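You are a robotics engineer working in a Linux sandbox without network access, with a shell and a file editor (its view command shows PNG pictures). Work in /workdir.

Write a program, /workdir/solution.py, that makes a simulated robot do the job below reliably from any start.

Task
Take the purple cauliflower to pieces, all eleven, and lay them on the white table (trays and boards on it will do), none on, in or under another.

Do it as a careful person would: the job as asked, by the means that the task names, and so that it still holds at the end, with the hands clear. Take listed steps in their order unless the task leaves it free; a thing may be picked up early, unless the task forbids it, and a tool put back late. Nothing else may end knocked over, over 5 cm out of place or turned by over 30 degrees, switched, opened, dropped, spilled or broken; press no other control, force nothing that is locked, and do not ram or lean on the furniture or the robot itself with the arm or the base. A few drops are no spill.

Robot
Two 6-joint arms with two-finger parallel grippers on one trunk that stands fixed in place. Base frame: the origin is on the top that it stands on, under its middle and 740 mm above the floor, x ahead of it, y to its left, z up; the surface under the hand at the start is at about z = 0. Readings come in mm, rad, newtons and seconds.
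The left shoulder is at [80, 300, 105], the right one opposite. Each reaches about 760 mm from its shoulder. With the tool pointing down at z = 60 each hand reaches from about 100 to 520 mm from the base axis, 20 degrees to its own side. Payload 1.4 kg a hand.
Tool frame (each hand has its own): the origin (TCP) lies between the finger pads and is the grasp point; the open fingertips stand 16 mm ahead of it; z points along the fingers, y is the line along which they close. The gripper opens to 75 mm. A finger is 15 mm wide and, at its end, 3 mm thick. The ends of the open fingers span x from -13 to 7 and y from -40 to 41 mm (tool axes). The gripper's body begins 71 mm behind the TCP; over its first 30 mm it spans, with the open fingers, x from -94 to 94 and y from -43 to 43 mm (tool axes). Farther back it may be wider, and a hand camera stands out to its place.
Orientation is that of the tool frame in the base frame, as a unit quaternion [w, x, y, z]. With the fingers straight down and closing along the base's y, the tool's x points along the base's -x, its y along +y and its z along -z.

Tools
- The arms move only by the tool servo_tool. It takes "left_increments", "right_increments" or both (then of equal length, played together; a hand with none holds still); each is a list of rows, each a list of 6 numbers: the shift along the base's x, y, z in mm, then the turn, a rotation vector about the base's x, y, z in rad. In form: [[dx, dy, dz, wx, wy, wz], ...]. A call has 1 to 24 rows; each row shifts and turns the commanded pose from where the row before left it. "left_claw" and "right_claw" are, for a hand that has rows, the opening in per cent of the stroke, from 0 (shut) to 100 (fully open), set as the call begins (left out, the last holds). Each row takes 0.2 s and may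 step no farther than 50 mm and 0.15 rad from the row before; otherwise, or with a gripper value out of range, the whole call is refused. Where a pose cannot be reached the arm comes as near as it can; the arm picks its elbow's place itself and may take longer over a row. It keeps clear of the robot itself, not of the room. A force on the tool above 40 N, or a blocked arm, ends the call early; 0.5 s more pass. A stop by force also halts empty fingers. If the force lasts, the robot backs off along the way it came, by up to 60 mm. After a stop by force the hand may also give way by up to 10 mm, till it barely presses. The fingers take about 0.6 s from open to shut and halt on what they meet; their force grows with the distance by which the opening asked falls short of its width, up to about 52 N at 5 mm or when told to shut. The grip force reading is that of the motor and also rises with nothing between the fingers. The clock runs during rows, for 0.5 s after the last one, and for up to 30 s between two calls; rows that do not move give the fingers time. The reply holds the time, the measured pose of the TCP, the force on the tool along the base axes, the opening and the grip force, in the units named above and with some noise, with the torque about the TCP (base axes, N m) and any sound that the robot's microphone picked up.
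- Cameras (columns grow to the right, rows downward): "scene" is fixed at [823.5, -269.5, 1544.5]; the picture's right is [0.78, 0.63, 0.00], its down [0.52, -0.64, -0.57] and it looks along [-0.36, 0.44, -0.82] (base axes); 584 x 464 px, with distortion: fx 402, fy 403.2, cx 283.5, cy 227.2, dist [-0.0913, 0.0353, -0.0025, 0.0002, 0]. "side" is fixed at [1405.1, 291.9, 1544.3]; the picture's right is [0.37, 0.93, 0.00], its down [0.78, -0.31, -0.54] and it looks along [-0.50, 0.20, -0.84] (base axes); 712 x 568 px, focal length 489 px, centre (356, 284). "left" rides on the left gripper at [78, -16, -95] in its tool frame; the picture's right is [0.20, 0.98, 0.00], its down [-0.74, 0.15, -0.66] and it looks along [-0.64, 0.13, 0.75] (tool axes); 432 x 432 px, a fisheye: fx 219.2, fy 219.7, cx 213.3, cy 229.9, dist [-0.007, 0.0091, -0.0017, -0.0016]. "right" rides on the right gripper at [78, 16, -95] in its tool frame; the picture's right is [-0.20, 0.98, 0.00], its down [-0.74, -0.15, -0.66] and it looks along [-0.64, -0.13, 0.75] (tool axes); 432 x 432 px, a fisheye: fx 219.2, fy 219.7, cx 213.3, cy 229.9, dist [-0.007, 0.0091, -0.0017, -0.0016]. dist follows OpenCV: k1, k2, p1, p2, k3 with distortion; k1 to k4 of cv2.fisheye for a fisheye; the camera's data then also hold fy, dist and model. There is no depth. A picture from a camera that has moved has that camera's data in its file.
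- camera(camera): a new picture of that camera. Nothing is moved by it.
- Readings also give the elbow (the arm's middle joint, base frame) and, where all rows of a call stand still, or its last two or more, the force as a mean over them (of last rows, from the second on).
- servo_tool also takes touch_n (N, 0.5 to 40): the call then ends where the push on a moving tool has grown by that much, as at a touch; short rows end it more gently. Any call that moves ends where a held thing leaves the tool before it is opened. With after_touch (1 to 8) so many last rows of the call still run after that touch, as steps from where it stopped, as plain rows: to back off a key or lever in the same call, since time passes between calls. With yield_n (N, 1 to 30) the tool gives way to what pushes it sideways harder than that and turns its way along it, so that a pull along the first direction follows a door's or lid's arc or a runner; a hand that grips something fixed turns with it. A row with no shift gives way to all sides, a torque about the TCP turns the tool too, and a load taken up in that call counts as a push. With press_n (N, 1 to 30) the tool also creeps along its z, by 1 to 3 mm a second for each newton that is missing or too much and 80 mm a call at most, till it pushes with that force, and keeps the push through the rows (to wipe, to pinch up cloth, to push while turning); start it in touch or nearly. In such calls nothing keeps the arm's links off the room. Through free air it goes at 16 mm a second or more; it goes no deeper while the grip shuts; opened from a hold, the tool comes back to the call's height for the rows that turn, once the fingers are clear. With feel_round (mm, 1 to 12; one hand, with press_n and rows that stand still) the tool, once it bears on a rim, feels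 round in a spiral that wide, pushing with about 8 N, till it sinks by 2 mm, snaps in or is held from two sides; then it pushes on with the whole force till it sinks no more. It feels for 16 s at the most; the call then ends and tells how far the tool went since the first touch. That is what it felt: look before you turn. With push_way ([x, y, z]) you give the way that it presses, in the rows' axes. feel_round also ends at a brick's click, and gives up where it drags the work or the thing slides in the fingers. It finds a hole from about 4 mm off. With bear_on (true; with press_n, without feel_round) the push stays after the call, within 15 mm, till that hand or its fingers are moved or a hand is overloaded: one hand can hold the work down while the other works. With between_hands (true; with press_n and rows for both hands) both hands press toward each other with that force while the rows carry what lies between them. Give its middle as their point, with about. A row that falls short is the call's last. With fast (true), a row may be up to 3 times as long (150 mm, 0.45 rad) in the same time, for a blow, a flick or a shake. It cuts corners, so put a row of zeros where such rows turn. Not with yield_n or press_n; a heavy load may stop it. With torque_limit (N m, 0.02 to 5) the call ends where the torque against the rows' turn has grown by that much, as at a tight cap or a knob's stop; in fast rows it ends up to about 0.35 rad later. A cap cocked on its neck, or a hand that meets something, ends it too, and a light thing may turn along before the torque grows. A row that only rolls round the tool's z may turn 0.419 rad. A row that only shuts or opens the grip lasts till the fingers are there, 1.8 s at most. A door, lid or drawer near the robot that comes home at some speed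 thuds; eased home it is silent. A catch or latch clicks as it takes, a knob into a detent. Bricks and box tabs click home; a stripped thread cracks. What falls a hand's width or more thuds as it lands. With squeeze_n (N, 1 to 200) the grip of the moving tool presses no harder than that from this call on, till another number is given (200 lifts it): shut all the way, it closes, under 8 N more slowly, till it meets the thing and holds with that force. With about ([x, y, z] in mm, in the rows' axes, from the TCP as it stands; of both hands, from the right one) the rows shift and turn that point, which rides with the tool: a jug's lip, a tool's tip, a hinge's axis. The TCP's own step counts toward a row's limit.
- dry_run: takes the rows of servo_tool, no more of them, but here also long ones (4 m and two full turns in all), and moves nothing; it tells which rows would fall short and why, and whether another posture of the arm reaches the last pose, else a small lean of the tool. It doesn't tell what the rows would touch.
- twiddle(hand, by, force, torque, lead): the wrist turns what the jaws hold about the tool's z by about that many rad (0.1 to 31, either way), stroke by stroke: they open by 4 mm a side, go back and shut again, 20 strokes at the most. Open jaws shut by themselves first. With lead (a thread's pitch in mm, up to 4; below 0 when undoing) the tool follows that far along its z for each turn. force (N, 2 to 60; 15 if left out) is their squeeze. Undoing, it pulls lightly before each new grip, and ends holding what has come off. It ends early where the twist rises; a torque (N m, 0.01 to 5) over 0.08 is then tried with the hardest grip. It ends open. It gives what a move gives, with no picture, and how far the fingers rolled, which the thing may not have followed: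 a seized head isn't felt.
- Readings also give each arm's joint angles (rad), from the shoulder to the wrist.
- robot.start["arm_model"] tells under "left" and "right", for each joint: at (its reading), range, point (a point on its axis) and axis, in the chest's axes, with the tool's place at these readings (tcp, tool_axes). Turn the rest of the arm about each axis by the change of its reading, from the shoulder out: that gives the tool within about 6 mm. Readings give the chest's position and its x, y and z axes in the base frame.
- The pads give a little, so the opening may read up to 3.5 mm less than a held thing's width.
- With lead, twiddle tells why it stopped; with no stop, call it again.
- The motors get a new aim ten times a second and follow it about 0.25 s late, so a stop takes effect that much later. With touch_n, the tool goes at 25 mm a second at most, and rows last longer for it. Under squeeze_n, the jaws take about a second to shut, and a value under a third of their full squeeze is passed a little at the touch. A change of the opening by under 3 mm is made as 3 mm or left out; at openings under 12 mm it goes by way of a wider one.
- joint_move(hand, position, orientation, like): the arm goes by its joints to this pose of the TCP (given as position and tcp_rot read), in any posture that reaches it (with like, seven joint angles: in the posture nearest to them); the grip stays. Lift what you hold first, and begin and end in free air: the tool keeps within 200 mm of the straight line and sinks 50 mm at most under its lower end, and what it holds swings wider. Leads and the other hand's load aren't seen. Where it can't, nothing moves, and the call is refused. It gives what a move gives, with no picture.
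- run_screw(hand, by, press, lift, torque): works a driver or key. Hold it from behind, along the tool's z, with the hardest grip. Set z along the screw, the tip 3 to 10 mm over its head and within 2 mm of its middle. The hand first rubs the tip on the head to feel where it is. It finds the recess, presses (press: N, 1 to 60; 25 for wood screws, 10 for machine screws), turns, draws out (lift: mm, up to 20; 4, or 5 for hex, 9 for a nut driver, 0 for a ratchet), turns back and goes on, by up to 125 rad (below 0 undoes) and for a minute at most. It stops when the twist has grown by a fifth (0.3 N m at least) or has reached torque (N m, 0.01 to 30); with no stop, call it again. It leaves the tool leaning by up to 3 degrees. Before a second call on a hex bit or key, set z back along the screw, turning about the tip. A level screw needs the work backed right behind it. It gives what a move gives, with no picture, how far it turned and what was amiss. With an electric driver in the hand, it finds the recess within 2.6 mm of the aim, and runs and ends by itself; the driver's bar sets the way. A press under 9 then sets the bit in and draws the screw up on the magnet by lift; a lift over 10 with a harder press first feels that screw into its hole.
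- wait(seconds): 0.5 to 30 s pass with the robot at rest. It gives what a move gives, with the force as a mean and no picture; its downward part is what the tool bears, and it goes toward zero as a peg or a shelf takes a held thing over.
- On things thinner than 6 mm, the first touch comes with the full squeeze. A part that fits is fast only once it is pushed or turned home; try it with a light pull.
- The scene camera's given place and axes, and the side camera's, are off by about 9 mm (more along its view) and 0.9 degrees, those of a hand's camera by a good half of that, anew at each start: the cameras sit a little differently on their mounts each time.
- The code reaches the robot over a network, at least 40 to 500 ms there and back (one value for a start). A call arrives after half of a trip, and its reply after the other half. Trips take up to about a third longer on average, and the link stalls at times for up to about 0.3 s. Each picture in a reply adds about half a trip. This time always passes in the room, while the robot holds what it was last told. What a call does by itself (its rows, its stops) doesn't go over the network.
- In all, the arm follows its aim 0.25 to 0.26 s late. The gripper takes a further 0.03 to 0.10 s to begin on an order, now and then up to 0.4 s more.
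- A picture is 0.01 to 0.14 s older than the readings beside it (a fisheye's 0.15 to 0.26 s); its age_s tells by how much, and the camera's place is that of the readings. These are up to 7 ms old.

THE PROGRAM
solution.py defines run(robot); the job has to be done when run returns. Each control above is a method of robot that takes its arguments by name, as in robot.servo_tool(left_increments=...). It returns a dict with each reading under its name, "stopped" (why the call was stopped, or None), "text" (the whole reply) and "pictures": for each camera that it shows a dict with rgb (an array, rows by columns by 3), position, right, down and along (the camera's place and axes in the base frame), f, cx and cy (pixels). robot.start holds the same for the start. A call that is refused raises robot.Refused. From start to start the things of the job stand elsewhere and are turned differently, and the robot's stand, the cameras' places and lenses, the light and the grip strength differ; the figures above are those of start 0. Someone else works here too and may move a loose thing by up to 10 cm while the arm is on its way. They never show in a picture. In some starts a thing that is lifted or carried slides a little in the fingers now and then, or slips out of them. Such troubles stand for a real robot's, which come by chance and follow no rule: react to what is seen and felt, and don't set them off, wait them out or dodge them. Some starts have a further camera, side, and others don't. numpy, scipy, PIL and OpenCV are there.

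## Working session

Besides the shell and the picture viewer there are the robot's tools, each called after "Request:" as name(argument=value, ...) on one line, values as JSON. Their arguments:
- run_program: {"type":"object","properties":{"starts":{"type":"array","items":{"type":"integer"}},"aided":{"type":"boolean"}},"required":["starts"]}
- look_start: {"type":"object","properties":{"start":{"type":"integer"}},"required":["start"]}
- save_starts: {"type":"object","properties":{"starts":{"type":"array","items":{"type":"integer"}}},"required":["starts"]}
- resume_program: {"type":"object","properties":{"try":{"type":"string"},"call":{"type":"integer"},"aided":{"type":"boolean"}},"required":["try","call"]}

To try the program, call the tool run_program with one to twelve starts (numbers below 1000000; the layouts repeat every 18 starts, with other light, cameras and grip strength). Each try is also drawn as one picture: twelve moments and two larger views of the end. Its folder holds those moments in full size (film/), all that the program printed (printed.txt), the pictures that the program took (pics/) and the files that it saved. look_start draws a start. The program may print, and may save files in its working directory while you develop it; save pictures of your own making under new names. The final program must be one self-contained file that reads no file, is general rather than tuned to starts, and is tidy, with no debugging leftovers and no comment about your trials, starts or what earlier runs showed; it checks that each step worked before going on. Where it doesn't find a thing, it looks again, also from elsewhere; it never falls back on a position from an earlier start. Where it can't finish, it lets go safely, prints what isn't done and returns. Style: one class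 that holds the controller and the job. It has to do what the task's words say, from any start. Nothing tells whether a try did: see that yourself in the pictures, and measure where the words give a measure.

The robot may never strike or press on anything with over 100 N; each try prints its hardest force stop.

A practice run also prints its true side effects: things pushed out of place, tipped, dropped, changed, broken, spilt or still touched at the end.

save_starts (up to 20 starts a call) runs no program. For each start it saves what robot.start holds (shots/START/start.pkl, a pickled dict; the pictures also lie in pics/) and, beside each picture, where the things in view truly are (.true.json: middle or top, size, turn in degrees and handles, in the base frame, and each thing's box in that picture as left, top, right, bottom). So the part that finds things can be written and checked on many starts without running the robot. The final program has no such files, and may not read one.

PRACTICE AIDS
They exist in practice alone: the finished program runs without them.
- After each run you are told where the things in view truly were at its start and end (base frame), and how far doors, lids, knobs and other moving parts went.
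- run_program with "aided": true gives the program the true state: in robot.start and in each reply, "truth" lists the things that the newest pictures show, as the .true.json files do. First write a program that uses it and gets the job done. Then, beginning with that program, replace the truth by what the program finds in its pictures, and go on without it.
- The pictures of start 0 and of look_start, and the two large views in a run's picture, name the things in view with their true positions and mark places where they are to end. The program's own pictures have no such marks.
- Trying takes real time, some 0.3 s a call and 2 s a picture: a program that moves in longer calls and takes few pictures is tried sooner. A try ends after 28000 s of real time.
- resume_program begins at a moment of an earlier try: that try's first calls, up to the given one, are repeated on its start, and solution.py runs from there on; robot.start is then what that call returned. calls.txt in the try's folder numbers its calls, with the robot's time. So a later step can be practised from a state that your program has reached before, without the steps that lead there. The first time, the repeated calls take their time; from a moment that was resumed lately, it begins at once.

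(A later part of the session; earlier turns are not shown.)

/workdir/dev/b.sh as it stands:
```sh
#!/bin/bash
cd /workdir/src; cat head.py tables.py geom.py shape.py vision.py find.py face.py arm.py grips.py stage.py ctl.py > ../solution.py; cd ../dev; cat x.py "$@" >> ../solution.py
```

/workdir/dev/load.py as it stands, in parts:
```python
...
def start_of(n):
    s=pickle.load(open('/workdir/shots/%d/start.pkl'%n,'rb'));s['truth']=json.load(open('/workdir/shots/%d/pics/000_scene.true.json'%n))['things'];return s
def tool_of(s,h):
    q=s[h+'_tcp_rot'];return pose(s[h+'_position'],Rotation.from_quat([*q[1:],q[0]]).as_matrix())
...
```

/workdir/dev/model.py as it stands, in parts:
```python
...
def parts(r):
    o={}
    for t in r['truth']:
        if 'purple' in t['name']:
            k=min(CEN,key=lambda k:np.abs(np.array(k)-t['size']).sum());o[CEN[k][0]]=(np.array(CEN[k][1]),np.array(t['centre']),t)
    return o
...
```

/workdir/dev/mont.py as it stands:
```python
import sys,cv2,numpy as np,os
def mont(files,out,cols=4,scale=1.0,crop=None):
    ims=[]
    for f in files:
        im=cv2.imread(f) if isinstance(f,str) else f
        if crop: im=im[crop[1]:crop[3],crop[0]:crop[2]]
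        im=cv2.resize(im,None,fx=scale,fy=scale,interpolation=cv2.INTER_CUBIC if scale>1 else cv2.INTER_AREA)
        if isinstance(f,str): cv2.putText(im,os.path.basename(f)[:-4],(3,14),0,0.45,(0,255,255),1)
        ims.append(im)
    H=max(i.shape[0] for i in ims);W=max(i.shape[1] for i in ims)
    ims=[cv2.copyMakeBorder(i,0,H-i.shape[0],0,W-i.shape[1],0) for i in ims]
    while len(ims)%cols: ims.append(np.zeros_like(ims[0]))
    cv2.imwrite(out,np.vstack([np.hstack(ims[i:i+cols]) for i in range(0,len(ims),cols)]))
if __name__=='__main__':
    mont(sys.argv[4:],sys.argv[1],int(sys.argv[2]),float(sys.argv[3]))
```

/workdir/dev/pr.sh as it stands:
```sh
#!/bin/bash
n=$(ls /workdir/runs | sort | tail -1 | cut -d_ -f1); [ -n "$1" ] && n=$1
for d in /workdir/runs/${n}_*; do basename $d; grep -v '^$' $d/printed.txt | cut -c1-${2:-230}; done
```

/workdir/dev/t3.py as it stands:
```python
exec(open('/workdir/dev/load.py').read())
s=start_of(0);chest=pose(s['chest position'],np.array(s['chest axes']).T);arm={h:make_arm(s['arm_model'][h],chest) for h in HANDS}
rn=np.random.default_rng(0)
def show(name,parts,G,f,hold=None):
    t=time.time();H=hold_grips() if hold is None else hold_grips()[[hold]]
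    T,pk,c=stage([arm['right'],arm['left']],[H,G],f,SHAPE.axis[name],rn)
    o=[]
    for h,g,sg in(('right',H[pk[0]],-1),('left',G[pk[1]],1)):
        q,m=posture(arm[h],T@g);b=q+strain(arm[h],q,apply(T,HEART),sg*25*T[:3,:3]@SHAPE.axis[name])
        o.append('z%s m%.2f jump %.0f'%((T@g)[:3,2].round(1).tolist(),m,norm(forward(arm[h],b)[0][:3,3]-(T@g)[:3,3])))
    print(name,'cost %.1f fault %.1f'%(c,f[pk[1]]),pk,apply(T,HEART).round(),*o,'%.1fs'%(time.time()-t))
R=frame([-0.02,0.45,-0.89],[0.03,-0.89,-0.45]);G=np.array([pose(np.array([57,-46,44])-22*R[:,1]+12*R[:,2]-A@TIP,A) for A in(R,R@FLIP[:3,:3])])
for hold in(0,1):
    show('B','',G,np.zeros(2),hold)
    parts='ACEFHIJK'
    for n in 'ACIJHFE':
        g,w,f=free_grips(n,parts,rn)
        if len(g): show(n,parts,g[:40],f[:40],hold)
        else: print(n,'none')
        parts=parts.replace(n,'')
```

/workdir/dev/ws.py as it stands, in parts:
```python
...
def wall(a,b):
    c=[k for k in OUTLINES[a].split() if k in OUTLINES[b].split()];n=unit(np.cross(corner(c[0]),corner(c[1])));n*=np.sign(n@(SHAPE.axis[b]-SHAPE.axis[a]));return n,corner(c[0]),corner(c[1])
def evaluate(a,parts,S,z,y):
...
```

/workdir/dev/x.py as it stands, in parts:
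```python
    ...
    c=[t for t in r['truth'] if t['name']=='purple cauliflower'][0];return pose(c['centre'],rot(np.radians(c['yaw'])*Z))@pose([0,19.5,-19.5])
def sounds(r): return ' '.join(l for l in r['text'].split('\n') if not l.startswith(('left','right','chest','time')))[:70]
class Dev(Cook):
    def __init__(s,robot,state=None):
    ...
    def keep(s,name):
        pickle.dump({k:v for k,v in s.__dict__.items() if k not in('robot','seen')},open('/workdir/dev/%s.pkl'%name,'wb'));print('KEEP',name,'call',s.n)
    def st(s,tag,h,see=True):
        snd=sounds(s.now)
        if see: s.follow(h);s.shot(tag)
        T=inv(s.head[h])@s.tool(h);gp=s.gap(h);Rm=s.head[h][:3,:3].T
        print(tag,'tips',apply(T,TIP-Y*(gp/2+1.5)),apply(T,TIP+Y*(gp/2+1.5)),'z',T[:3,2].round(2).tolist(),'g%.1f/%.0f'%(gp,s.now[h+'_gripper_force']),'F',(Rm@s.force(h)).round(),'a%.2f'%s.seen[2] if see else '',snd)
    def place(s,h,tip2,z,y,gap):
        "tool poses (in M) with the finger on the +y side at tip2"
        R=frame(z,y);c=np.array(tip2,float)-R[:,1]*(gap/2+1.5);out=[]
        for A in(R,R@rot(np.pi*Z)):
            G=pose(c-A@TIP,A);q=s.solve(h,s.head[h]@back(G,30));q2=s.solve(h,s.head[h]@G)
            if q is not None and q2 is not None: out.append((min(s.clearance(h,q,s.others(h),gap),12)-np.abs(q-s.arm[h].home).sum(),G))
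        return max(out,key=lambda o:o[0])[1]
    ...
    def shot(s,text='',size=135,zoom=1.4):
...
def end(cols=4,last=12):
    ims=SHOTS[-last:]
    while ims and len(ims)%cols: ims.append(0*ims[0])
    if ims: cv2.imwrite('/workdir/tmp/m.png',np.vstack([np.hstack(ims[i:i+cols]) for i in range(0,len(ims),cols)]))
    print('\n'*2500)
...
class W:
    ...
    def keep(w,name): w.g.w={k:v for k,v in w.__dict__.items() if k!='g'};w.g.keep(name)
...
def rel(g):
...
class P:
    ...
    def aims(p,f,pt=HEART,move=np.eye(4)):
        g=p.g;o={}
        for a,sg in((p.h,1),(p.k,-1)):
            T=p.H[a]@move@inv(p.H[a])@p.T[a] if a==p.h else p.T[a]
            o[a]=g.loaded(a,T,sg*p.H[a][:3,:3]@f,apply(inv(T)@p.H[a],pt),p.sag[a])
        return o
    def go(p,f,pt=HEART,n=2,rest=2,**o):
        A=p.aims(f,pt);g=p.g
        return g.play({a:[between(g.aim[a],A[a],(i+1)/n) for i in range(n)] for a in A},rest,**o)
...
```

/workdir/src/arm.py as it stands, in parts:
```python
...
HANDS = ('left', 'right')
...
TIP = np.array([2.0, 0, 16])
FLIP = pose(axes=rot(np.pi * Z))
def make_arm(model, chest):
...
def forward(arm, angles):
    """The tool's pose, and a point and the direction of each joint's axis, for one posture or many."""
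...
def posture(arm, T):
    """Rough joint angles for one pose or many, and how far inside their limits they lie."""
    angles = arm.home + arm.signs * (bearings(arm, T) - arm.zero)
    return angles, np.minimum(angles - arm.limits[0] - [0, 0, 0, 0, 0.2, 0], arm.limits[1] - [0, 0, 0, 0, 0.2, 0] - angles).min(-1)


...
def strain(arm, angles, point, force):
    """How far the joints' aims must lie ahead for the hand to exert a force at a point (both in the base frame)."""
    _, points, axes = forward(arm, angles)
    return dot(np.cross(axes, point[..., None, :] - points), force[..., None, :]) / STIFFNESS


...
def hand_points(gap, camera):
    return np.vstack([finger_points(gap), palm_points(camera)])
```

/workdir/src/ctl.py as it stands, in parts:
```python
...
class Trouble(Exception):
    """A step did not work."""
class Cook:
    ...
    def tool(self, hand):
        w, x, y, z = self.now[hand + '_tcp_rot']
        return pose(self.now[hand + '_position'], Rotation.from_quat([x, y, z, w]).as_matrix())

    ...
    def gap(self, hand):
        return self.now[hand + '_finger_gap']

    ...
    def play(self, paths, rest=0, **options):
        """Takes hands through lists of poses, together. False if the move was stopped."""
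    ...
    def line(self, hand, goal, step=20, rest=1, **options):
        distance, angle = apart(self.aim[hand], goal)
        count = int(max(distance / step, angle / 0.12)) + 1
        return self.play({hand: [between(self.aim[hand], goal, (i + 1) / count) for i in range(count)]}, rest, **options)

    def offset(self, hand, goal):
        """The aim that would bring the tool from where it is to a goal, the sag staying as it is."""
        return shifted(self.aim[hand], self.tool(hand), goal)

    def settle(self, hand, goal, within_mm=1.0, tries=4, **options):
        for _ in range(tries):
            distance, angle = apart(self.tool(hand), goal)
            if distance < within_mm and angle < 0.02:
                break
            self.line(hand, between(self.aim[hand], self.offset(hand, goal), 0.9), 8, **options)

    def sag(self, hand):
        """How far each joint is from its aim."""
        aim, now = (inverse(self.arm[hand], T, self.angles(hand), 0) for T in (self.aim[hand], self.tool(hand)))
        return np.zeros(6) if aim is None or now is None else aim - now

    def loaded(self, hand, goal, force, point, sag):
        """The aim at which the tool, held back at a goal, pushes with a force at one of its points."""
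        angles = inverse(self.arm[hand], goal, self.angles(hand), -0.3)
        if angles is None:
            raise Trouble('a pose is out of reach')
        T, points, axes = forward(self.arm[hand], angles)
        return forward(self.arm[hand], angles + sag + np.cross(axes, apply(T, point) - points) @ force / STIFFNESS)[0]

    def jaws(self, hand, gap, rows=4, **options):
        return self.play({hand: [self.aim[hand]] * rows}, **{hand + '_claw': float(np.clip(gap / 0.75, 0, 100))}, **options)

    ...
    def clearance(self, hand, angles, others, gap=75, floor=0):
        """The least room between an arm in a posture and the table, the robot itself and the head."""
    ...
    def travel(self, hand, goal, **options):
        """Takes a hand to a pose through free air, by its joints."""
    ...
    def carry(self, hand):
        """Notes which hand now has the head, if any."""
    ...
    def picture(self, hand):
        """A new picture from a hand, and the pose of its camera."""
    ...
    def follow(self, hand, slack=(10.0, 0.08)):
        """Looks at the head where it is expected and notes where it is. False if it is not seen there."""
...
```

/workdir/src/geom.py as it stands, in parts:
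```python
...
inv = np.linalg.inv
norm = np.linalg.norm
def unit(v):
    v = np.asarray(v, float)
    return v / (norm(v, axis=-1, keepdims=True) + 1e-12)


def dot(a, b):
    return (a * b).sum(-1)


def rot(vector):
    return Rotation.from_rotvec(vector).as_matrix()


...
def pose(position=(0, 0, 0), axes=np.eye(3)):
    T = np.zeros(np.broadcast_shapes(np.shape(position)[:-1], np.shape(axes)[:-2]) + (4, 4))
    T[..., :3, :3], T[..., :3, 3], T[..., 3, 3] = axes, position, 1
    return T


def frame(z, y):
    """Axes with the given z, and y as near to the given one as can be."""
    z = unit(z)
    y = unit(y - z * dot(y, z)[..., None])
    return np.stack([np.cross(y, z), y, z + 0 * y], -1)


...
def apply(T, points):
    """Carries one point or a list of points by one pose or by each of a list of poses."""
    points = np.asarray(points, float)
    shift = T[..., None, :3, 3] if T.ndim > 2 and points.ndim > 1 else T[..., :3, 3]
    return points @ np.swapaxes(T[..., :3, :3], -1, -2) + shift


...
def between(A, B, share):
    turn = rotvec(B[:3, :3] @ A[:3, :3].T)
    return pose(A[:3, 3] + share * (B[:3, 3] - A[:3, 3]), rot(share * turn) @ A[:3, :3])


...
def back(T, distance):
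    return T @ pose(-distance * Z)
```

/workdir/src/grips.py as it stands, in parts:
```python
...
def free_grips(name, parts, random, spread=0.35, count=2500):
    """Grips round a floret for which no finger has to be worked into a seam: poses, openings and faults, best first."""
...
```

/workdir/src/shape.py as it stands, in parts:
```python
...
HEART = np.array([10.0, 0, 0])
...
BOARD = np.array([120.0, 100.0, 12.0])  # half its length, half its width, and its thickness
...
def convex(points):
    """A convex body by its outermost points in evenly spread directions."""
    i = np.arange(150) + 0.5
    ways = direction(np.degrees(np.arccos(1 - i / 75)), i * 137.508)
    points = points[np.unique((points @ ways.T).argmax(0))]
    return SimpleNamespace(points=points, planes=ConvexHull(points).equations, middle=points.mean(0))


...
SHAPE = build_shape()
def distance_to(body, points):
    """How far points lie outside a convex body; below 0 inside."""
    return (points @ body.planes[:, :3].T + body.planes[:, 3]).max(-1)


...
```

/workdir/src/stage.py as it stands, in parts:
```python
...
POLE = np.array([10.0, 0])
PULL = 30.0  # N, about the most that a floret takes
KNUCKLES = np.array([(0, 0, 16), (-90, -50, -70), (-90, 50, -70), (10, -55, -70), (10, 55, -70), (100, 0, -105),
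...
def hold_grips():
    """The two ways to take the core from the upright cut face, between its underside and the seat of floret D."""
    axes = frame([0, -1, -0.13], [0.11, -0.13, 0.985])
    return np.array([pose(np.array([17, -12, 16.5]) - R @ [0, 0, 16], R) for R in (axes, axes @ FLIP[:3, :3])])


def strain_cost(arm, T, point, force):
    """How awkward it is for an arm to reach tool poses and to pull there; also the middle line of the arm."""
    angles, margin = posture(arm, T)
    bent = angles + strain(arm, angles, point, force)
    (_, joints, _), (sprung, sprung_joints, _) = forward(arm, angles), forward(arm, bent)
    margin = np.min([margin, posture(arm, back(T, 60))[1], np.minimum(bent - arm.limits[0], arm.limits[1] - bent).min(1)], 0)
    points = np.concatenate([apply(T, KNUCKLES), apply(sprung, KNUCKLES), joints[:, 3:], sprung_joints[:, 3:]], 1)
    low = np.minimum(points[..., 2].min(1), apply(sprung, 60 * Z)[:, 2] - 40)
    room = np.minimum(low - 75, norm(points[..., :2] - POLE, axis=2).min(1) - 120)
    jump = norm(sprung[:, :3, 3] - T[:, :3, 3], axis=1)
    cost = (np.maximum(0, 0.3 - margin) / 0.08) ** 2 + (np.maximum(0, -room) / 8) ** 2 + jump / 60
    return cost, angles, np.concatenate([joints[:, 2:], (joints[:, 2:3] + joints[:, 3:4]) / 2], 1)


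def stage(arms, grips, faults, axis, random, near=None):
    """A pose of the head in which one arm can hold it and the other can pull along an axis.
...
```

```bash
cd /workdir && dev/pr.sh | head -40
```

```text
074_start0
15 r [-0.06, 0.04, 0.0, -0.05, 0.24, -0.04] [76.08, 0.29] |F| 12.8 tau [-5.1  2.5  0.4 -0.5  2.4 -0.4]
15 l [0.02, -0.01, -0.03, -0.06, -0.08, -0.04] [30.55, 0.14] |F| 13.0 tau [ 1.8 -1.3 -2.5 -0.7 -0.7 -0.5]
25 r [-0.11, 0.06, 0.01, -0.07, 0.41, -0.08] [127.43, 0.49] |F| 20.9 tau [-8.7  3.6  0.8 -0.6  3.8 -0.7]
25 l [0.04, -0.02, -0.04, -0.05, -0.13, -0.04] [42.55, 0.21] |F| 20.6 tau [ 2.8 -2.  -3.1 -0.7 -1.3 -0.5]
27 r [-0.12, 0.06, 0.01, -0.07, 0.44, -0.09] [137.88, 0.54] |F| 23.7 tau [-9.9  4.   0.7 -0.8  4.3 -0.8]
27 l [0.04, -0.02, -0.04, -0.06, -0.15, -0.05] [45.19, 0.22] |F| 22.9 tau [ 3.2 -2.  -3.4 -0.7 -1.5 -0.6]
28 r [-0.13, 0.06, 0.01, -0.08, 0.45, -0.09] [142.95, 0.56] |F| 24.5 tau [-10.3   4.    0.8  -0.7   4.5  -0.9]
28 l [0.04, -0.03, -0.04, -0.06, -0.16, -0.05] [46.64, 0.23] |F| 23.1 tau [ 3.  -2.2 -3.4 -0.7 -1.4 -0.5]
29 r [-0.13, 0.06, 0.01, -0.08, 0.47, -0.1] [147.33, 0.58] |F| 25.3 tau [-10.6   4.2   0.7  -0.9   4.6  -0.9]
29 l [0.04, -0.03, -0.04, -0.06, -0.16, -0.05] [48.71, 0.24] |F| 23.2 tau [ 3.1 -2.2 -3.8 -0.8 -1.4 -0.5]
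30 r [-0.13, 0.06, 0.01, -0.08, 0.49, -0.1] [152.21, 0.6] |F| 25.9 tau [-10.8   4.3   0.7  -0.9   4.7  -0.9]
30 l [0.05, -0.03, -0.04, -0.06, -0.17, -0.05] [50.1, 0.25] |F| 25.1 tau [ 3.5 -2.2 -3.8 -0.9 -1.7 -0.5]
STOP stopped in row 4 (right hand): the arm was blocked; the commanded pose is now the measured
31 r [-0.15, 0.06, 0.01, -0.08, 0.52, -0.11] [166.41, 0.64] |F| 26.7 tau [-11.1   4.1   0.7  -0.8   4.5  -1. ]
31 l [0.04, -0.04, -0.05, -0.06, -0.19, -0.05] [53.02, 0.27] |F| 26.4 tau [ 3.7 -2.4 -3.9 -0.8 -1.9 -0.3]
time: 195.2
left_position: [195.0, 122.8, 204.5]
left_tcp_rot: [0.445, 0.854, 0.091, 0.254]
left_contact_force: [0.7, -1.2, -1.0]
left_mean force: [24.05, -4.7, -9.75]
left_moment: [-0.1, -0.07, 0.06]
left_finger_gap: 34.5
left_gripper_force: 21.7
left_joint angles: [1.419, -1.152, 0.0, 2.581, 0.688, 1.983, -1.745]
left_elbow: [26.9, 518.9, 211.9]
right_position: [242.2, 105.0, 211.5]
right_tcp_rot: [0.141, -0.246, 0.831, 0.479]
right_contact_force: [-2.4, 2.4, -0.8]
right_mean force: [-25.44, 4.63, 6.73]
right_moment: [0.14, 0.08, -0.04]
right_finger_gap: 36.3
right_gripper_force: 40.4
right_joint angles: [0.894, 0.072, 0.0, 1.775, 0.365, 0.997, 0.613]
right_elbow: [83.9, -270.1, 368.0]
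left joints allow a turn about the tool's z of: [0.175, -4.189]
right joints allow a turn about the tool's z of: [1.396, -2.618]
chest position: [0.2, 0.1, 105.1]
chest axes: [[1.0, -0.0001, 0.0], [0.0001, 1.0, 0.0], [0.0, 0.0, 1.0]]
stops so far: 1
```

```bash
cd /workdir && python3 - <<'E'
s=open('src/stage.py').read()
s=s.replace("PULL = 30.0  # N, about the most that a floret takes","PULL = 38.0  # N, the hardest pull on a floret\nLAG = 0.46  # rad; an arm counts as blocked when a joint is much farther than this from its aim")
s=s.replace("""(np.maximum(0, -room) / 8) ** 2 + jump / 60
""","""(np.maximum(0, -room) / 8) ** 2 + jump / 60
    cost += (np.maximum(0, np.abs(bent - angles).max(1) - LAG + 0.03) / 0.04) ** 2
""")
s=s.replace("np.maximum(0, 0.3 - margin) / 0.08","np.maximum(0, 0.2 - margin) / 0.06")
open('src/stage.py','w').write(s)
s=open('dev/t3.py').read()
s=s.replace("sg*25","sg*38").replace("jump %.0f'%(","jump %.0f lag %.2f q5 %.1f'%(").replace("[:3,3])))\n","[:3,3]),np.abs(b-q).max(),q[4]-1.57))\n")
open('dev/t3.py','w').write(s)
E
python3 dev/t3.py; python3 -c "
exec(open('/workdir/dev/load.py').read())
s=start_of(0);a=make_arm(s['arm_model']['right'],pose(s['chest position'],np.array(s['chest axes']).T));print(a.limits.round(2).tolist(),a.wrist,a.lengths)"
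```

```text
B cost 8.6 fault 0.0 [0 0] [335. -44. 385.] z[0.9, 0.3, 0.3] m0.54 jump 199 lag 0.44 q5 0.8 z[0.0, -1.0, -0.3] m0.30 jump 140 lag 0.37 q5 -1.0 0.3s
A cost 8.8 fault 0.5 [0 2] [416. -11. 231.] z[0.3, 1.0, 0.1] m0.23 jump 198 lag 0.48 q5 -1.0 z[0.9, -0.1, -0.4] m0.34 jump 79 lag 0.14 q5 0.8 0.2s
C cost 3.7 fault 0.4 [0 0] [276. -98. 176.] z[0.5, 0.8, -0.1] m0.26 jump 112 lag 0.42 q5 -0.7 z[0.3, -0.9, -0.1] m0.40 jump 19 lag 0.08 q5 -0.5 0.3s
I cost 16.5 fault 7.4 [ 0 10] [320.  11. 339.] z[-0.0, 1.0, -0.3] m0.35 jump 196 lag 0.46 q5 -1.0 z[0.9, -0.3, -0.4] m0.50 jump 185 lag 0.33 q5 0.7 0.3s
J cost 6.1 fault 1.8 [0 1] [240. -71. 198.] z[0.8, 0.5, -0.3] m0.48 jump 131 lag 0.43 q5 0.8 z[-0.3, -0.9, -0.4] m0.26 jump 43 lag 0.13 q5 -1.1 0.2s
H cost 4.9 fault 1.7 [0 1] [230. -53. 216.] z[-0.1, 0.9, -0.5] m0.42 jump 89 lag 0.34 q5 -0.9 z[0.3, -1.0, 0.0] m0.30 jump 15 lag 0.09 q5 -0.7 0.3s
F cost 3.9 fault 0.5 [0 2] [301.   7. 202.] z[-0.2, 0.9, -0.4] m0.28 jump 85 lag 0.23 q5 -1.1 z[0.4, -0.9, -0.0] m0.30 jump 39 lag 0.13 q5 -0.8 0.3s
E cost 4.6 fault 0.5 [ 0 26] [246. -56. 228.] z[0.3, 0.7, -0.7] m0.67 jump 142 lag 0.43 q5 -0.4 z[0.3, -1.0, -0.1] m0.42 jump 16 lag 0.06 q5 -0.7 0.2s
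B cost 5.5 fault 0.0 [0 0] [ 260. -156.  174.] z[0.8, 0.2, -0.5] m0.41 jump 115 lag 0.46 q5 0.9 z[-0.4, -0.8, -0.4] m0.26 jump 84 lag 0.46 q5 -1.1 0.3s
A cost 9.1 fault 1.5 [ 0 36] [362.  -9. 214.] z[0.9, 0.1, -0.4] m0.44 jump 142 lag 0.49 q5 0.9 z[-0.0, -0.9, -0.4] m0.28 jump 68 lag 0.16 q5 -1.1 0.3s
C cost 7.4 fault 1.4 [0 2] [295. -76. 216.] z[0.9, 0.4, -0.1] m0.48 jump 138 lag 0.45 q5 0.8 z[-0.1, -0.9, -0.3] m0.32 jump 92 lag 0.16 q5 -1.0 0.3s
I cost 12.1 fault 6.7 [0 8] [ 463. -171.  208.] z[0.2, 0.8, -0.5] m0.29 jump 148 lag 0.35 q5 -1.0 z[0.8, -0.5, 0.2] m0.43 jump 93 lag 0.25 q5 0.5 0.2s
J cost 5.7 fault 1.8 [0 1] [316.  58. 219.] z[-0.3, 0.8, -0.4] m0.22 jump 131 lag 0.24 q5 -1.1 z[0.9, -0.5, 0.0] m0.35 jump 14 lag 0.09 q5 0.7 0.2s
H cost 9.6 fault 4.1 [0 9] [249. -38. 395.] z[0.2, 0.9, 0.3] m0.39 jump 94 lag 0.27 q5 -0.9 z[0.4, -0.9, 0.3] m0.31 jump 75 lag 0.20 q5 -0.5 0.3s
F cost 4.9 fault 1.0 [ 0 27] [215.   3. 245.] z[-0.2, 0.9, -0.4] m0.38 jump 109 lag 0.35 q5 -1.0 z[0.3, -0.9, -0.2] m0.58 jump 28 lag 0.16 q5 -0.7 0.3s
E cost 4.7 fault 0.4 [ 0 20] [252. -88. 209.] z[0.8, 0.5, -0.3] m0.22 jump 104 lag 0.41 q5 0.9 z[0.0, -0.9, -0.4] m0.48 jump 66 lag 0.14 q5 -0.9 0.3s
[[-2.58, -1.54, 0.03, -1.54, 0.03, -2.06], [3.02, 2.06, 3.05, 1.54, 3.11, 2.06]] [ -44.    -0.  -166.3] [264.1 252.3  74. ]
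```

```bash
cd /workdir && cat > dev/f7.py <<'E'
def run(robot):
    g=Dev(robot,'c0_hold');h,k='left','right';p=P(g,h,k);u=SHAPE.axis['B'];p0=g.pops
    p.go(u*15)
    for F in(28,31,34,37,40,44):
        A,B=p.aims(u*F),p.aims(u*15)
        ok=g.play({a:[A[a]]*3+[B[a]] for a in A},1)
        print(F,ok,'gaps',g.gap(h),g.gap(k),sounds(g.now))
        if g.pops>p0 or not ok: break
    g.parts=g.parts.replace('B','');g.st('after',k);g.st('after',h);rel(g)
    g.keep('c0_offB')
    end(2,2)
E
dev/b.sh f7.py
```

```text
(no output)
```

Request:
resume_program(try="073_start0", call=126, aided=true)

```text
start 0: the program ran to its end; ended at 195 s after 6 calls; force stops 0; side effects: cf core is still touched; floret p2 is still touched; floret p7 is still touched; picture: runs/075_start0/film.png
truly, at the start (base frame, mm): white table top [468.0, -45.0, 0.0], turned 0.0 degrees; purple cauliflower middle [436.0, 103.0, 31.0], turned 4.0 degrees; purple floret middle [498.0, 108.0, 30.0], turned 4.0 degrees; purple floret middle [487.0, 105.0, 55.0], turned 4.0 degrees; purple floret middle [488.0, 82.0, 33.0], turned 4.0 degrees; purple floret middle [461.0, 104.0, 71.0], turned 4.0 degrees; purple floret middle [467.0, 81.0, 56.0], turned 4.0 degrees; purple floret middle [464.0, 65.0, 32.0], turned 4.0 degrees; purple floret middle [435.0, 95.0, 67.0], turned 4.0 degrees; purple floret middle [438.0, 69.0, 38.0], turned 4.0 degrees; purple floret middle [417.0, 98.0, 55.0], turned 4.0 degrees; purple floret middle [419.0, 80.0, 35.0], turned 4.0 degrees; yellow parts board middle [458.0, 87.0, 6.0], turned -176.0 degrees
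truly, at the end (base frame, mm): white table top [468.0, -45.0, 0.0], turned 0.0 degrees; purple cauliflower middle [260.0, 126.0, 192.0], turned -159.0 degrees; purple floret middle [206.0, 103.0, 173.0], turned -159.0 degrees; purple floret middle [205.0, 119.0, 196.0], turned -159.0 degrees; purple floret middle [211.0, 130.0, 166.0], turned -157.0 degrees; purple floret middle [387.0, 297.0, 27.0], turned -97.0 degrees; purple floret middle [221.0, 147.0, 191.0], turned -159.0 degrees; purple floret middle [232.0, 151.0, 165.0], turned -159.0 degrees; purple floret middle [246.0, 148.0, 217.0], turned -159.0 degrees; purple floret middle [253.0, 158.0, 180.0], turned -159.0 degrees; purple floret middle [268.0, 145.0, 214.0], turned -159.0 degrees; purple floret middle [273.0, 153.0, 188.0], turned -159.0 degrees; yellow parts board middle [458.0, 87.0, 6.0], turned -176.0 degrees
```

```bash
cd /workdir && dev/pr.sh | head -40
```

```text
075_start0
28 True gaps 34.7 36.3 
31 True gaps 34.7 36.3 
STOP stopped in row 6 (right hand): the arm was blocked; the commanded pose is now the measured
34 False gaps 34.5 36.3 stops so far: 1 stopped in row 6 (right hand): the arm was blocked; th
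after tips [14.7 -8.6 -3.6] [ 20.4 -13.2  35. ] z [-0.09, -0.99, -0.11] g36.3/40 F [ 2. -1.  2.] a0.53 stops so far: 1 stopped in row 6 (right hand): the arm was blocked; th
after tips [ 57.9 -29.5  33.9] [59.6  4.3 50. ] z [-0.11, 0.43, -0.9] g34.5/22 F [-1. -0. -2.] a0.65 taken
    tilt 36 z192 C[0, 0, 0]/2
KEEP c0_offB call 132
```

```bash
cd /workdir && cat > dev/t8.py <<'E'
__name__='x';exec(open('/workdir/dev/ws.py').read())
def mk(a,b,parts,n1,shares=(.25,.4,.55,.7),bias=.6):
    n,c0,c1=wall(a,b);print(a,b,'n',n.round(2).tolist(),'n1',np.round(n1,2).tolist())
    for sh in shares:
        m=unit(c0*(1-sh)+c1*sh);r=np.arange(40,95,.5);P=HEART+r[:,None]*m;ok=np.maximum(distance_to(SHAPE.bodies[a],P),distance_to(SHAPE.bodies[b],P))<1.5
        S=P[ok.nonzero()[0].max()];y=unit(n*bias-np.array(n1)*(1-bias));u=unit(m+SHAPE.axis[a]);z=-unit(u-y*(u@y));e=evaluate(a,parts,S,z,y)
        r1=[r[distance_to(SHAPE.bodies[k],HEART+r[:,None]*unit(m+s*n*.09))<0].max() for k,s in((a,-1),(b,1))]
        print('  ',sh,S.round().tolist(),z.round(2).tolist(),y.round(2).tolist(),'r',r[ok].max(),r1,e and {k:round(float(v),1) for k,v in e.items()})
mk('G','I','ACEFGHIJK',wall('G','D')[0])
mk('I','J','EFHIJK',Y)
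mk('J','I','EFHIJK',-Z)
mk('B','A','ABCEFGHIJK',wall('B','D')[0])
mk('A','B','ABCEFGHIJK',-Z)
E
python3 dev/t8.py
```

```text
G I n [-0.92, 0.14, -0.37] n1 [0.96, 0.28, 0.09]
   0.25 [-20.0, -13.0, 70.0] [0.25, 0.27, -0.93] [-0.96, -0.03, -0.27] r 77.0 [np.float64(81.5), np.float64(76.5)] {'width': 29.0, 'up': 0.0, 'side': 0.2, 'lap': 4.0, 'free': 21.9, 'free2': 4.1}
   0.4 [-21.0, -21.0, 67.0] [0.24, 0.33, -0.91] [-0.96, -0.03, -0.27] r 77.0 [np.float64(81.0), np.float64(76.0)] {'width': 31.0, 'up': 0.0, 'side': 0.2, 'lap': 4.0, 'free': 14.6, 'free2': 3.9}
   0.55 [-21.0, -29.0, 64.0] [0.24, 0.38, -0.9] [-0.96, -0.03, -0.27] r 77.0 [np.float64(81.0), np.float64(76.0)] {'width': 34.0, 'up': 0.0, 'side': 0.2, 'lap': 4.0, 'free': 7.0, 'free2': 4.7}
   0.7 [-20.0, -37.0, 61.0] [0.23, 0.43, -0.87] [-0.96, -0.03, -0.27] r 77.5 [np.float64(80.0), np.float64(75.5)] {'width': 36.0, 'up': 0.0, 'side': 0.1, 'lap': 4.0, 'free': -0.6, 'free2': 5.2}
I J n [-0.02, -0.71, -0.7] n1 [0.0, 1.0, 0.0]
   0.25 [-33.0, -31.0, 32.0] [0.65, 0.34, -0.68] [-0.01, -0.89, -0.45] r 61.5 [np.float64(63.5), np.float64(62.5)] {'width': 32.0, 'up': 0.4, 'side': 0.7, 'lap': 4.0, 'free': 6.2, 'free2': 2.1}
   0.4 [-31.0, -35.0, 36.0] [0.62, 0.35, -0.7] [-0.01, -0.89, -0.45] r 64.5 [np.float64(67.0), np.float64(66.0)] {'width': 37.0, 'up': 0.3, 'side': 0.7, 'lap': 4.0, 'free': 11.4, 'free2': 2.4}
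   0.55 [-29.0, -38.0, 40.0] [0.59, 0.36, -0.72] [-0.01, -0.89, -0.45] r 67.5 [np.float64(70.5), np.float64(70.5)] {'width': 43.0, 'up': 0.3, 'side': 0.7, 'lap': 4.0, 'free': 16.6, 'free2': 2.7}
   0.7 [-26.0, -43.0, 44.0] [0.56, 0.37, -0.74] [-0.01, -0.89, -0.45] r 71.0 [np.float64(72.5), np.float64(75.5)] {'width': 48.0, 'up': 0.0, 'side': 0.3, 'lap': 2.0, 'free': 21.8, 'free2': 4.5}
J I n [0.02, 0.71, 0.7] n1 [-0.0, -0.0, -1.0]
   0.25 [-33.0, -31.0, 32.0] [0.66, 0.66, -0.35] [0.01, 0.46, 0.89] r 61.5 [np.float64(62.5), np.float64(63.5)] {'width': 34.0, 'up': 0.4, 'side': 0.6, 'lap': 2.0, 'free': -8.2, 'free2': 2.1}
   0.4 [-31.0, -35.0, 36.0] [0.63, 0.68, -0.36] [0.01, 0.46, 0.89] r 64.5 [np.float64(66.0), np.float64(67.0)] {'width': 39.0, 'up': 0.4, 'side': 0.7, 'lap': 2.0, 'free': -8.8, 'free2': 1.6}
   0.55 [-29.0, -38.0, 40.0] [0.6, 0.7, -0.37] [0.01, 0.46, 0.89] r 67.5 [np.float64(70.5), np.float64(70.5)] {'width': 43.0, 'up': 0.6, 'side': 0.4, 'lap': 2.0, 'free': -8.5, 'free2': 1.5}
   0.7 [-26.0, -43.0, 44.0] [0.57, 0.73, -0.38] [0.01, 0.46, 0.89] r 71.0 [np.float64(75.5), np.float64(72.5)] {'width': 44.0, 'up': 0.7, 'side': 0.1, 'lap': 0.0, 'free': -5.3, 'free2': 2.6}
B A n [0.51, 0.09, -0.85] n1 [-0.88, 0.03, 0.48]
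   0.25 [74.0, -8.0, 38.0] [-0.72, 0.2, -0.66] [0.68, 0.05, -0.73] r 75.0 [np.float64(80.0), np.float64(76.5)] {'width': 40.0, 'up': 0.0, 'side': 0.0, 'lap': 4.0, 'free': 19.0, 'free2': 3.5}
   0.4 [74.0, -13.0, 37.0] [-0.72, 0.23, -0.66] [0.68, 0.05, -0.73] r 75.5 [np.float64(80.0), np.float64(77.0)] {'width': 40.0, 'up': 0.0, 'side': 0.0, 'lap': 4.0, 'free': 14.7, 'free2': 4.4}
   0.55 [74.0, -18.0, 37.0] [-0.71, 0.27, -0.65] [0.68, 0.05, -0.73] r 76.0 [np.float64(79.5), np.float64(77.5)] {'width': 41.0, 'up': 0.0, 'side': 0.0, 'lap': 2.0, 'free': 10.7, 'free2': 4.6}
   0.7 [73.0, -24.0, 36.0] [-0.71, 0.3, -0.64] [0.68, 0.05, -0.73] r 76.5 [np.float64(79.0), np.float64(79.0)] {'width': 41.0, 'up': 0.6, 'side': 0.0, 'lap': 2.0, 'free': 6.2, 'free2': 5.5}
A B n [-0.51, -0.09, 0.85] n1 [-0.0, -0.0, -1.0]
   0.25 [74.0, -8.0, 38.0] [-0.94, 0.17, -0.31] [-0.32, -0.06, 0.95] r 75.0 [np.float64(76.5), np.float64(80.0)] {'width': 37.0, 'up': 1.0, 'side': 0.2, 'lap': 0.0, 'free': -6.2, 'free2': 4.0}
   0.4 [74.0, -13.0, 37.0] [-0.93, 0.21, -0.3] [-0.32, -0.06, 0.95] r 75.5 [np.float64(77.0), np.float64(80.0)] {'width': 36.0, 'up': 0.9, 'side': 0.2, 'lap': 0.0, 'free': -5.8, 'free2': 4.9}
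   0.55 [74.0, -18.0, 37.0] [-0.92, 0.24, -0.3] [-0.32, -0.06, 0.95] r 76.0 [np.float64(77.5), np.float64(79.5)] {'width': 35.0, 'up': 0.9, 'side': 0.1, 'lap': 0.0, 'free': -5.5, 'free2': 5.6}
   0.7 [73.0, -24.0, 36.0] [-0.92, 0.27, -0.29] [-0.32, -0.06, 0.95] r 76.5 [np.float64(79.0), np.float64(79.0)] {'width': 31.0, 'up': 0.9, 'side': 0.1, 'lap': 0.0, 'free': -2.7, 'free2': 6.2}
```

```bash
cd /workdir && cat >> src/grips.py <<'E'


# Where a finger can be worked into the seam beside a floret: the floret that must be gone, the point on the seam, the
# tool's z and y, and the width from there to the free side.
SEAMS = dict(D=('', [26, -41.5, 70], [-0.15, 0.2, -0.96], [0.12, -1, 0], 41),
             B=('', [57, -46, 44], [-0.02, 0.45, -0.89], [0.03, -0.89, -0.45], 50),
             G=('D', [-20.5, -19, 68], [0.24, 0.32, -0.92], [-0.96, -0.03, -0.27], 31),
             I=('', [-27, -42, 43], [0.6, 0.37, -0.71], [0, -0.89, -0.45], 47))


def grips_on(name, parts, random):
    """Ways to take a floret: the tool's pose, the opening to come with, the fault, and the side of the finger, if any,
    that has to be worked into a seam."""
    grips = [SimpleNamespace(pose=T, gap=width + 16, fault=fault, seam=0)
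             for T, width, fault in list(zip(*free_grips(name, parts, random)))[:60]]
    if name in SEAMS and not set(SEAMS[name][0]) & set(parts):
        _, point, z, y, width = SEAMS[name]
        axes = frame(z, y)
        for side, R in ((1, axes), (-1, axes @ FLIP[:3, :3])):
            middle = point - axes[:, 1] * (width + 8) / 2
            grips.append(SimpleNamespace(pose=pose(middle - R @ TIP, R), gap=width + 8, fault=3.0, seam=side))
    return grips
E
cat > src/job.py <<'E'

    # -- both hands

    def approach(self, hand, grip, gap):
        """Brings open fingers to just short of a grip on the head, looking on the way."""
        self.head.setdefault(hand, next(iter(self.head.values())))
        self.travel(hand, self.head[hand] @ back(grip, 60), **{hand + '_claw': min(gap / 0.75, 100)})
        if not self.follow(hand, (14, 0.08)):
            raise Trouble('the head is not where it was')
        for distance in (30, 10):
            self.settle(hand, self.head[hand] @ back(grip, distance), 1.0, 2)
            self.follow(hand, (4, 0.04))
        self.settle(hand, self.head[hand] @ back(grip, 10), 0.7, 3)

    def plan_pull(self, name, worker, holder, holds, grips):
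        """Chooses the head's pose, the hold and the grip for pulling a floret."""
        held = [apply(hold, hand_points(40, self.nominal[holder][:3, 3])) for hold in holds]
        best = None
        for hold, points in zip(holds, held):
            room = [min(cdist(apply(back(grip.pose, way), hand_points(grip.gap, self.nominal[worker][:3, 3])), points).min()
                        for way in (-10 * abs(grip.seam), 15, 40)) for grip in grips]
            faults = np.array([grip.fault + (max(0, 20 - r) / 4) ** 2 for grip, r in zip(grips, room)])
            T, picks, cost = stage([self.arm[holder], self.arm[worker]], [hold[None], np.array([grip.pose for grip in grips])],
                                   faults, SHAPE.axis[name], self.random, (0, self.angles(holder)))
            if best is None or cost < best[0]:
                best = cost, T, hold, grips[picks[1]]
        return best

    def brace(self, hands):
        """Notes how hands that have the head stand before they are loaded."""
        self.stance = {hand: SimpleNamespace(tool=self.tool(hand), head=self.head[hand], sag=self.sag(hand)) for hand in hands}

    def exert(self, worker, force, point, tools=None, rest=2):
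        """Has a hand exert a force at a point, both in the head's frame, and the other one, if it holds, bear it."""
        paths = {}
        for hand, stance in self.stance.items():
            poses = tools if tools and hand == worker else [stance.tool]
            push = stance.head[:3, :3] @ force * (1 if hand == worker else -1)
            aims = [self.loaded(hand, T, push, apply(inv(T) @ stance.head, point), stance.sag) for T in poses]
            paths[hand] = [between(self.aim[hand], aims[0], 0.5)] + aims
        return self.play(paths, rest)

    def work_in(self, hand, grip, force, way, tilt=0.0, rock=0.14):
        """Pushes the finger that stands in a seam deeper, rocking it in the seam's plane."""
        stance, tip = self.stance[hand], TIP + grip.seam * Y * (self.gap(hand) / 2 + 1.5)
        point = apply(inv(self.head[hand]) @ self.tool(hand), tip)
        axes = (stance.head @ grip.pose)[:3, :3] @ rot(tilt * grip.seam * X)
        turns = [axes @ rot(rock * share * Y) for share in [0] + [1, 0, -1, 0] * 2 * (rock > 0)]
        self.exert(hand, force * way, point, [pose(apply(stance.head, point) - R @ tip, R) for R in turns])

    def take(self, hand, grip):
        """Shuts a hand on a floret."""
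        self.approach(hand, grip.pose, grip.gap)
        self.brace([hand] + [self.carrier] * bool(self.carrier))
        self.line(hand, self.offset(hand, self.head[hand] @ grip.pose), 4)
        if grip.seam:
            way = grip.pose[:3, 2] if self.carrier else -Z
            self.work_in(hand, grip, 5, way, rock=0)
            self.jaws(hand, 0, 8, squeeze_n=7)
            for force in (12, 15, 18):
                self.work_in(hand, grip, force, way)
                self.follow(hand, (6, 0.05))
                tip = apply(inv(self.head[hand]) @ self.tool(hand), TIP + grip.seam * Y * (self.gap(hand) / 2 + 1.5))
                depth = dot(tip - apply(grip.pose, TIP + grip.seam * Y * grip.gap / 2), grip.pose[:3, 2])
                self.note('depth %.0f' % depth, hand)
                if depth > 11 or self.gap(hand) < 8:
                    break
            self.work_in(hand, grip, 0, way, rock=0)
        else:
            self.settle(hand, self.head[hand] @ grip.pose, 1.5, 1)
        self.jaws(hand, 0, 7, squeeze_n=26)

    def pull(self, name, worker):
        """Pulls the hands apart along a floret's stalk, harder and harder. True if the floret came off."""
        self.brace(HANDS)
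        axis, grip = SHAPE.axis[name], inv(self.head[worker]) @ self.tool(worker)
        for force in (14, 22, 26, 29, 32, 35, 38, 41):
            pops = self.pops
            free = self.exert(worker, force * axis, HEART)
            way = apply(inv(self.head[worker]) @ self.tool(worker) @ inv(grip), HEART + 60 * axis) - HEART - 60 * axis
            print('   F', force, way.round(), '%.0f %.0f' % (norm(self.force(worker)), norm(self.force(self.carrier))), self.gap(worker), self.gap(self.carrier), self.pops - pops)
            if norm(way) > 25 + 0.6 * force or self.gap(worker) < 5 or not free:
                break
        return norm(way) > 25 + 0.6 * force and self.gap(worker) > 5

    # -- laying down

    def lay(self, hand, points):
        """Lays what a hand holds, given by points in the tool's frame, on a free spot."""
        arm, others, middle = self.arm[hand], self.others(hand), points.mean(0)
        self.load[hand] = convex(points).points[::3]
        spots = self.random.uniform([150, -280], [580, 280], (1500, 2))
        local = np.abs(apply(inv(self.tray), np.c_[spots, np.zeros(len(spots))])[:, :2])
        edge = (local - BOARD[:2]).max(1)
        out = unit(np.c_[spots - arm.points[0][:2], np.zeros(len(spots))])
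        lean = self.random.uniform(0.1, 0.5, (len(spots), 1))
        R = frame(np.sin(lean) * out - np.cos(lean) * Z, np.cross(out, Z) * self.random.choice([-1, 1], (len(spots), 1)))
        lowest = (points @ R[:, 2].T).min(0)
        T = pose(np.c_[spots - (R @ middle)[:, :2], BOARD[2] * (edge < 0) - lowest], R)
        angles, margin = posture(arm, T)
        room = cdist(spots, self.laid + [[-999, 0]]).min(1)
        cost = ((np.maximum(0, 115 - room) / 15) ** 2 + (np.maximum(0, 45 - np.abs(edge)) / 20) ** 2 + (edge < 0)
                + (np.maximum(0, 0.25 - np.minimum(margin, posture(arm, pose(70 * Z) @ T)[1])) / 0.05) ** 2 + room.clip(0, 200) / 100
                + norm(spots - [450, 1.2 * arm.points[0][1]], axis=1) / 200 + 0.2 * np.abs(angles - self.angles(hand))[:, 5] - lean[:, 0])
        for i in np.argsort(cost)[:200]:
            above = pose(65 * Z) @ T[i]
            if min(self.clearance(hand, posture(arm, P)[0], others, floor=-99) for P in (T[i], above)) > 25:
                break
        self.travel(hand, above)
        self.settle(hand, pose(25 * Z) @ T[i], 3, 1)
        self.line(hand, self.offset(hand, pose(-6 * Z) @ T[i]), 5, touch_n=5)
        self.note('lay %s low %.0f' % (spots[i].round(), apply(self.tool(hand), points)[:, 2].min()), hand)
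        self.jaws(hand, self.gap(hand) + 30, 4)
        self.load[hand] = np.empty((0, 3))
        self.line(hand, pose(30 * Z) @ back(self.aim[hand], 45), 15)
        self.laid.append(spots[i])

    def pick_off(self, name, worker, holder, only=None):
        grips = [grip for grip in grips_on(name, self.parts, self.random) if only is None or bool(grip.seam) == only]
        cost, T, hold, grip = self.plan_pull(name, worker, holder, [inv(self.head[holder]) @ self.tool(holder)], grips)
        print(name, 'cost %.1f fault %.1f seam %d gap %.0f' % (cost, grip.fault, grip.seam, grip.gap), apply(T, HEART).round(), 'z', grip.pose[:3, 2].round(2).tolist(), 'y', grip.pose[:3, 1].round(2).tolist())
        self.travel(holder, T @ hold)
        self.take(worker, grip)
        self.note('took', worker, True)
        points = apply(inv(self.tool(worker)) @ self.head[worker], SHAPE.bodies[name].points)
        if self.pull(name, worker):
            self.parts = self.parts.replace(name, '')
            self.carry(holder)
            self.note('hold', holder, True)
            self.lay(worker, points)
            return True
        return False
E
sed -i 's/stage.py ctl.py/stage.py ctl.py job.py/' dev/b.sh
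python3 - <<'E'
s=open('/workdir/dev/x.py').read()
s=s.replace("    def place(s,","""    def note(s,tag,h,see=False):
        if not see and tag.startswith('depth'): s.shot(tag)
        if tag.startswith('lay'): print(tag,'gap',s.gap(h),'F',s.force(h).round())
        else: s.st(tag,h,see)
    def place(s,""",1)
s=s.replace("""def sounds(r): return ' '.join(l for l in r['text'].split('\\n') if not l.startswith(('left','right','chest','time')))[:70]""","""def sounds(r): return ' '.join(l for l in r['text'].split('\\n') if not l.startswith(('left','right','chest','time','stops so','taken')))[:50]""")
open('/workdir/dev/x.py','w').write(s)
E
cat > dev/f8.py <<'E'
def run(robot):
    g=Dev(robot,'c0_B1');h,k='left','right';w=W.__new__(W);w.__dict__.update(g.w);w.g=g
    g.tray=g.board[h];g.laid=[np.array([387,297.])]
    g.picture(k);w.R=g.tool(h)[:3,:3];w.push(0);g.jaws(h,0,4,squeeze_n=20);g.carry(h)
    g.line(h,pose(60*Z)@g.aim[h],10);g.follow(h)
    G=SimpleNamespace(pose=inv(g.head[h])@g.tool(h),gap=g.gap(h),fault=0,seam=0)
    cost,T,hold,_=g.plan_pull('B',h,k,hold_grips(),[G]);print(cost,T[:3,3],hold[:3,0])
    g.travel(h,T@G.pose);g.approach(k,back(hold,10),60)
    g.line(k,g.offset(k,g.head[k]@back(hold,-3)),6);g.settle(k,g.head[k]@back(hold,-3),1.5,1)
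    g.jaws(k,0,7,squeeze_n=20);g.jaws(k,0,4,squeeze_n=44);g.st('shut',k)
    g.jaws(h,0,4,squeeze_n=26);g.st('w',h);g.carry(k);g.keep('c0_hold')
    points=apply(inv(g.tool(h))@g.head[h],SHAPE.bodies['B'].points)
    if g.pull('B',h):
        g.parts=g.parts.replace('B','');g.carry(k);g.st('hold',k);g.lay(h,points);g.keep('c0_offB')
        g.pick_off('G',h,k,True);g.keep('c0_offG')
    end(4,8)
E
dev/b.sh f8.py
```

```text
(no output)
```

Request:
resume_program(try="069_start0", call=96)

```text
start 0: the program ran to its end; ended at 185 s after 29 calls; force stops 0; side effects: cf core is still touched; floret p2 is still touched; floret p7 is still touched; picture: runs/076_start0/film.png
truly, at the start (base frame, mm): white table top [468.0, -45.0, 0.0], turned 0.0 degrees; purple cauliflower middle [436.0, 103.0, 31.0], turned 4.0 degrees; purple floret middle [498.0, 108.0, 30.0], turned 4.0 degrees; purple floret middle [487.0, 105.0, 55.0], turned 4.0 degrees; purple floret middle [488.0, 82.0, 33.0], turned 4.0 degrees; purple floret middle [461.0, 104.0, 71.0], turned 4.0 degrees; purple floret middle [467.0, 81.0, 56.0], turned 4.0 degrees; purple floret middle [464.0, 65.0, 32.0], turned 4.0 degrees; purple floret middle [435.0, 95.0, 67.0], turned 4.0 degrees; purple floret middle [438.0, 69.0, 38.0], turned 4.0 degrees; purple floret middle [417.0, 98.0, 55.0], turned 4.0 degrees; purple floret middle [419.0, 80.0, 35.0], turned 4.0 degrees; yellow parts board middle [458.0, 87.0, 6.0], turned -176.0 degrees
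truly, at the end (base frame, mm): white table top [468.0, -45.0, 0.0], turned 0.0 degrees; purple cauliflower middle [353.0, 120.0, 143.0], turned -150.0 degrees; purple floret middle [303.0, 91.0, 121.0], turned -150.0 degrees; purple floret middle [301.0, 100.0, 147.0], turned -150.0 degrees; purple floret middle [302.0, 119.0, 121.0], turned -150.0 degrees; purple floret middle [387.0, 297.0, 27.0], turned -97.0 degrees; purple floret middle [310.0, 131.0, 149.0], turned -150.0 degrees; purple floret middle [318.0, 144.0, 124.0], turned -150.0 degrees; purple floret middle [337.0, 132.0, 174.0], turned -150.0 degrees; purple floret middle [338.0, 151.0, 140.0], turned -150.0 degrees; purple floret middle [359.0, 135.0, 169.0], turned -150.0 degrees; purple floret middle [360.0, 149.0, 146.0], turned -150.0 degrees; yellow parts board middle [458.0, 87.0, 6.0], turned -176.0 degrees
```

```bash
cd /workdir && dev/pr.sh | head -60
```

```text
076_start0
10.236460384737653 [379.3 102.8 161.2] [ 1.   0.  -0.1]
shut tips [13.8 -6.2 -2.9] [ 21.2 -11.1  35.9] z [-0.01, -0.99, -0.12] g36.8/35 F [ 0.  2. -1.] a0.49 
w tips [ 56.5 -30.8  34.3] [57.4  3.1 50.8] z [-0.21, 0.43, -0.88] g34.7/22 F [ 0. -1. -1.] a0.68 
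KEEP c0_hold call 120
   F 14 [ 5. -2.  7.] 13 11 34.7 36.8 0
   F 22 [ 6. -3. 10.] 19 17 34.7 36.8 0
   F 26 [ 7. -3. 11.] 24 21 34.7 36.8 0
   F 29 [ 8. -3. 13.] 25 24 34.7 36.6 0
STOP stopped in row 4 (right hand): the arm was blocked; the commanded pose is now the measured
   F 32 [ 5. -3.  5.] 28 26 34.7 36.6 0
```

```bash
cd /workdir && cat > dev/t9.py <<'E'
exec(open('/workdir/dev/load.py').read())
st=SimpleNamespace(**pickle.load(open('/workdir/dev/c0_hold.pkl','rb')));arm=st.arm;rn=np.random.default_rng(0)
G=inv(st.head['left'])@tool_of(st.now,'left')
def info(T,H,G,u,F=38):
    o=[]
    for h,g,sg in(('right',H,-1),('left',G,1)):
        q,m=posture(arm[h],T@g);b=q+strain(arm[h],q,apply(T,HEART),sg*F*T[:3,:3]@u)
        o.append('z%s m%.2f jump %.0f lag %s q5 %.1f'%((T@g)[:3,2].round(1).tolist(),m,norm(forward(arm[h],b)[0][:3,3]-(T@g)[:3,3]),(b-q)[3:].round(2).tolist(),q[4]-1.57))
    return ' | '.join(o)
print(info(st.head['right'],hold_grips()[0],G,SHAPE.axis['B'],32))
for H in hold_grips():
    r=min(cdist(apply(back(G,w),hand_points(35,st.nominal['left'][:3,3])),apply(H,hand_points(40,st.nominal['right'][:3,3]))).min() for w in(0,15,40))
    for i in range(4):
        T,pk,c=stage([arm['right'],arm['left']],[H[None],G[None]],np.zeros(1),SHAPE.axis['B'],rn)
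        print('r %.0f c %.1f'%(r,c),apply(T,HEART).round(),info(T,H,G,SHAPE.axis['B']))
E
python3 dev/t9.py
```

```text
z[-0.3, 0.9, -0.3] m0.21 jump 182 lag [-0.28, 0.51, -0.13] q5 -1.1 | z[0.7, -0.3, -0.6] m0.26 jump 45 lag [0.01, -0.15, -0.01] q5 0.5
r 25 c 10.8 [370.  63. 152.] z[-0.3, 0.8, -0.5] m0.35 jump 223 lag [-0.52, 0.51, -0.16] q5 -1.0 | z[0.8, -0.4, -0.5] m0.21 jump 60 lag [0.03, -0.17, -0.01] q5 0.6
r 25 c 9.0 [377.  79. 173.] z[-0.3, 0.9, -0.4] m0.23 jump 216 lag [-0.5, 0.5, -0.16] q5 -1.1 | z[0.8, -0.3, -0.5] m0.22 jump 60 lag [0.03, -0.17, -0.01] q5 0.7
r 25 c 9.4 [364. 148. 173.] z[-0.4, 0.9, -0.3] m0.22 jump 224 lag [-0.5, 0.5, -0.16] q5 -1.1 | z[0.9, -0.2, -0.4] m0.22 jump 52 lag [0.03, -0.17, -0.01] q5 0.9
r 25 c 9.7 [350. 132. 208.] z[-0.3, 0.9, -0.4] m0.26 jump 224 lag [-0.5, 0.51, -0.16] q5 -1.1 | z[0.9, -0.2, -0.4] m0.28 jump 52 lag [0.01, -0.17, -0.01] q5 1.0
r 13 c 25.5 [276. -98. 170.] z[0.4, 0.3, -0.9] m0.10 jump 170 lag [0.46, 0.59, 0.11] q5 0.1 | z[-0.1, -1.0, -0.0] m0.17 jump 51 lag [0.03, -0.17, -0.01] q5 -1.0
r 13 c 23.4 [ 260. -100.  150.] z[0.3, 0.3, -0.9] m0.12 jump 174 lag [0.49, 0.58, 0.11] q5 0.1 | z[-0.1, -1.0, -0.1] m0.17 jump 51 lag [0.03, -0.17, -0.01] q5 -0.9
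r 13 c 24.5 [249. -89. 151.] z[0.3, 0.4, -0.9] m0.16 jump 176 lag [0.51, 0.57, 0.11] q5 0.1 | z[-0.1, -1.0, -0.1] m0.13 jump 52 lag [0.04, -0.17, -0.01] q5 -0.8
r 13 c 22.4 [ 252. -101.  144.] z[0.3, 0.4, -0.9] m0.17 jump 178 lag [0.52, 0.56, 0.11] q5 0.1 | z[-0.1, -1.0, -0.1] m0.18 jump 50 lag [0.02, -0.17, -0.01] q5 -0.9
```

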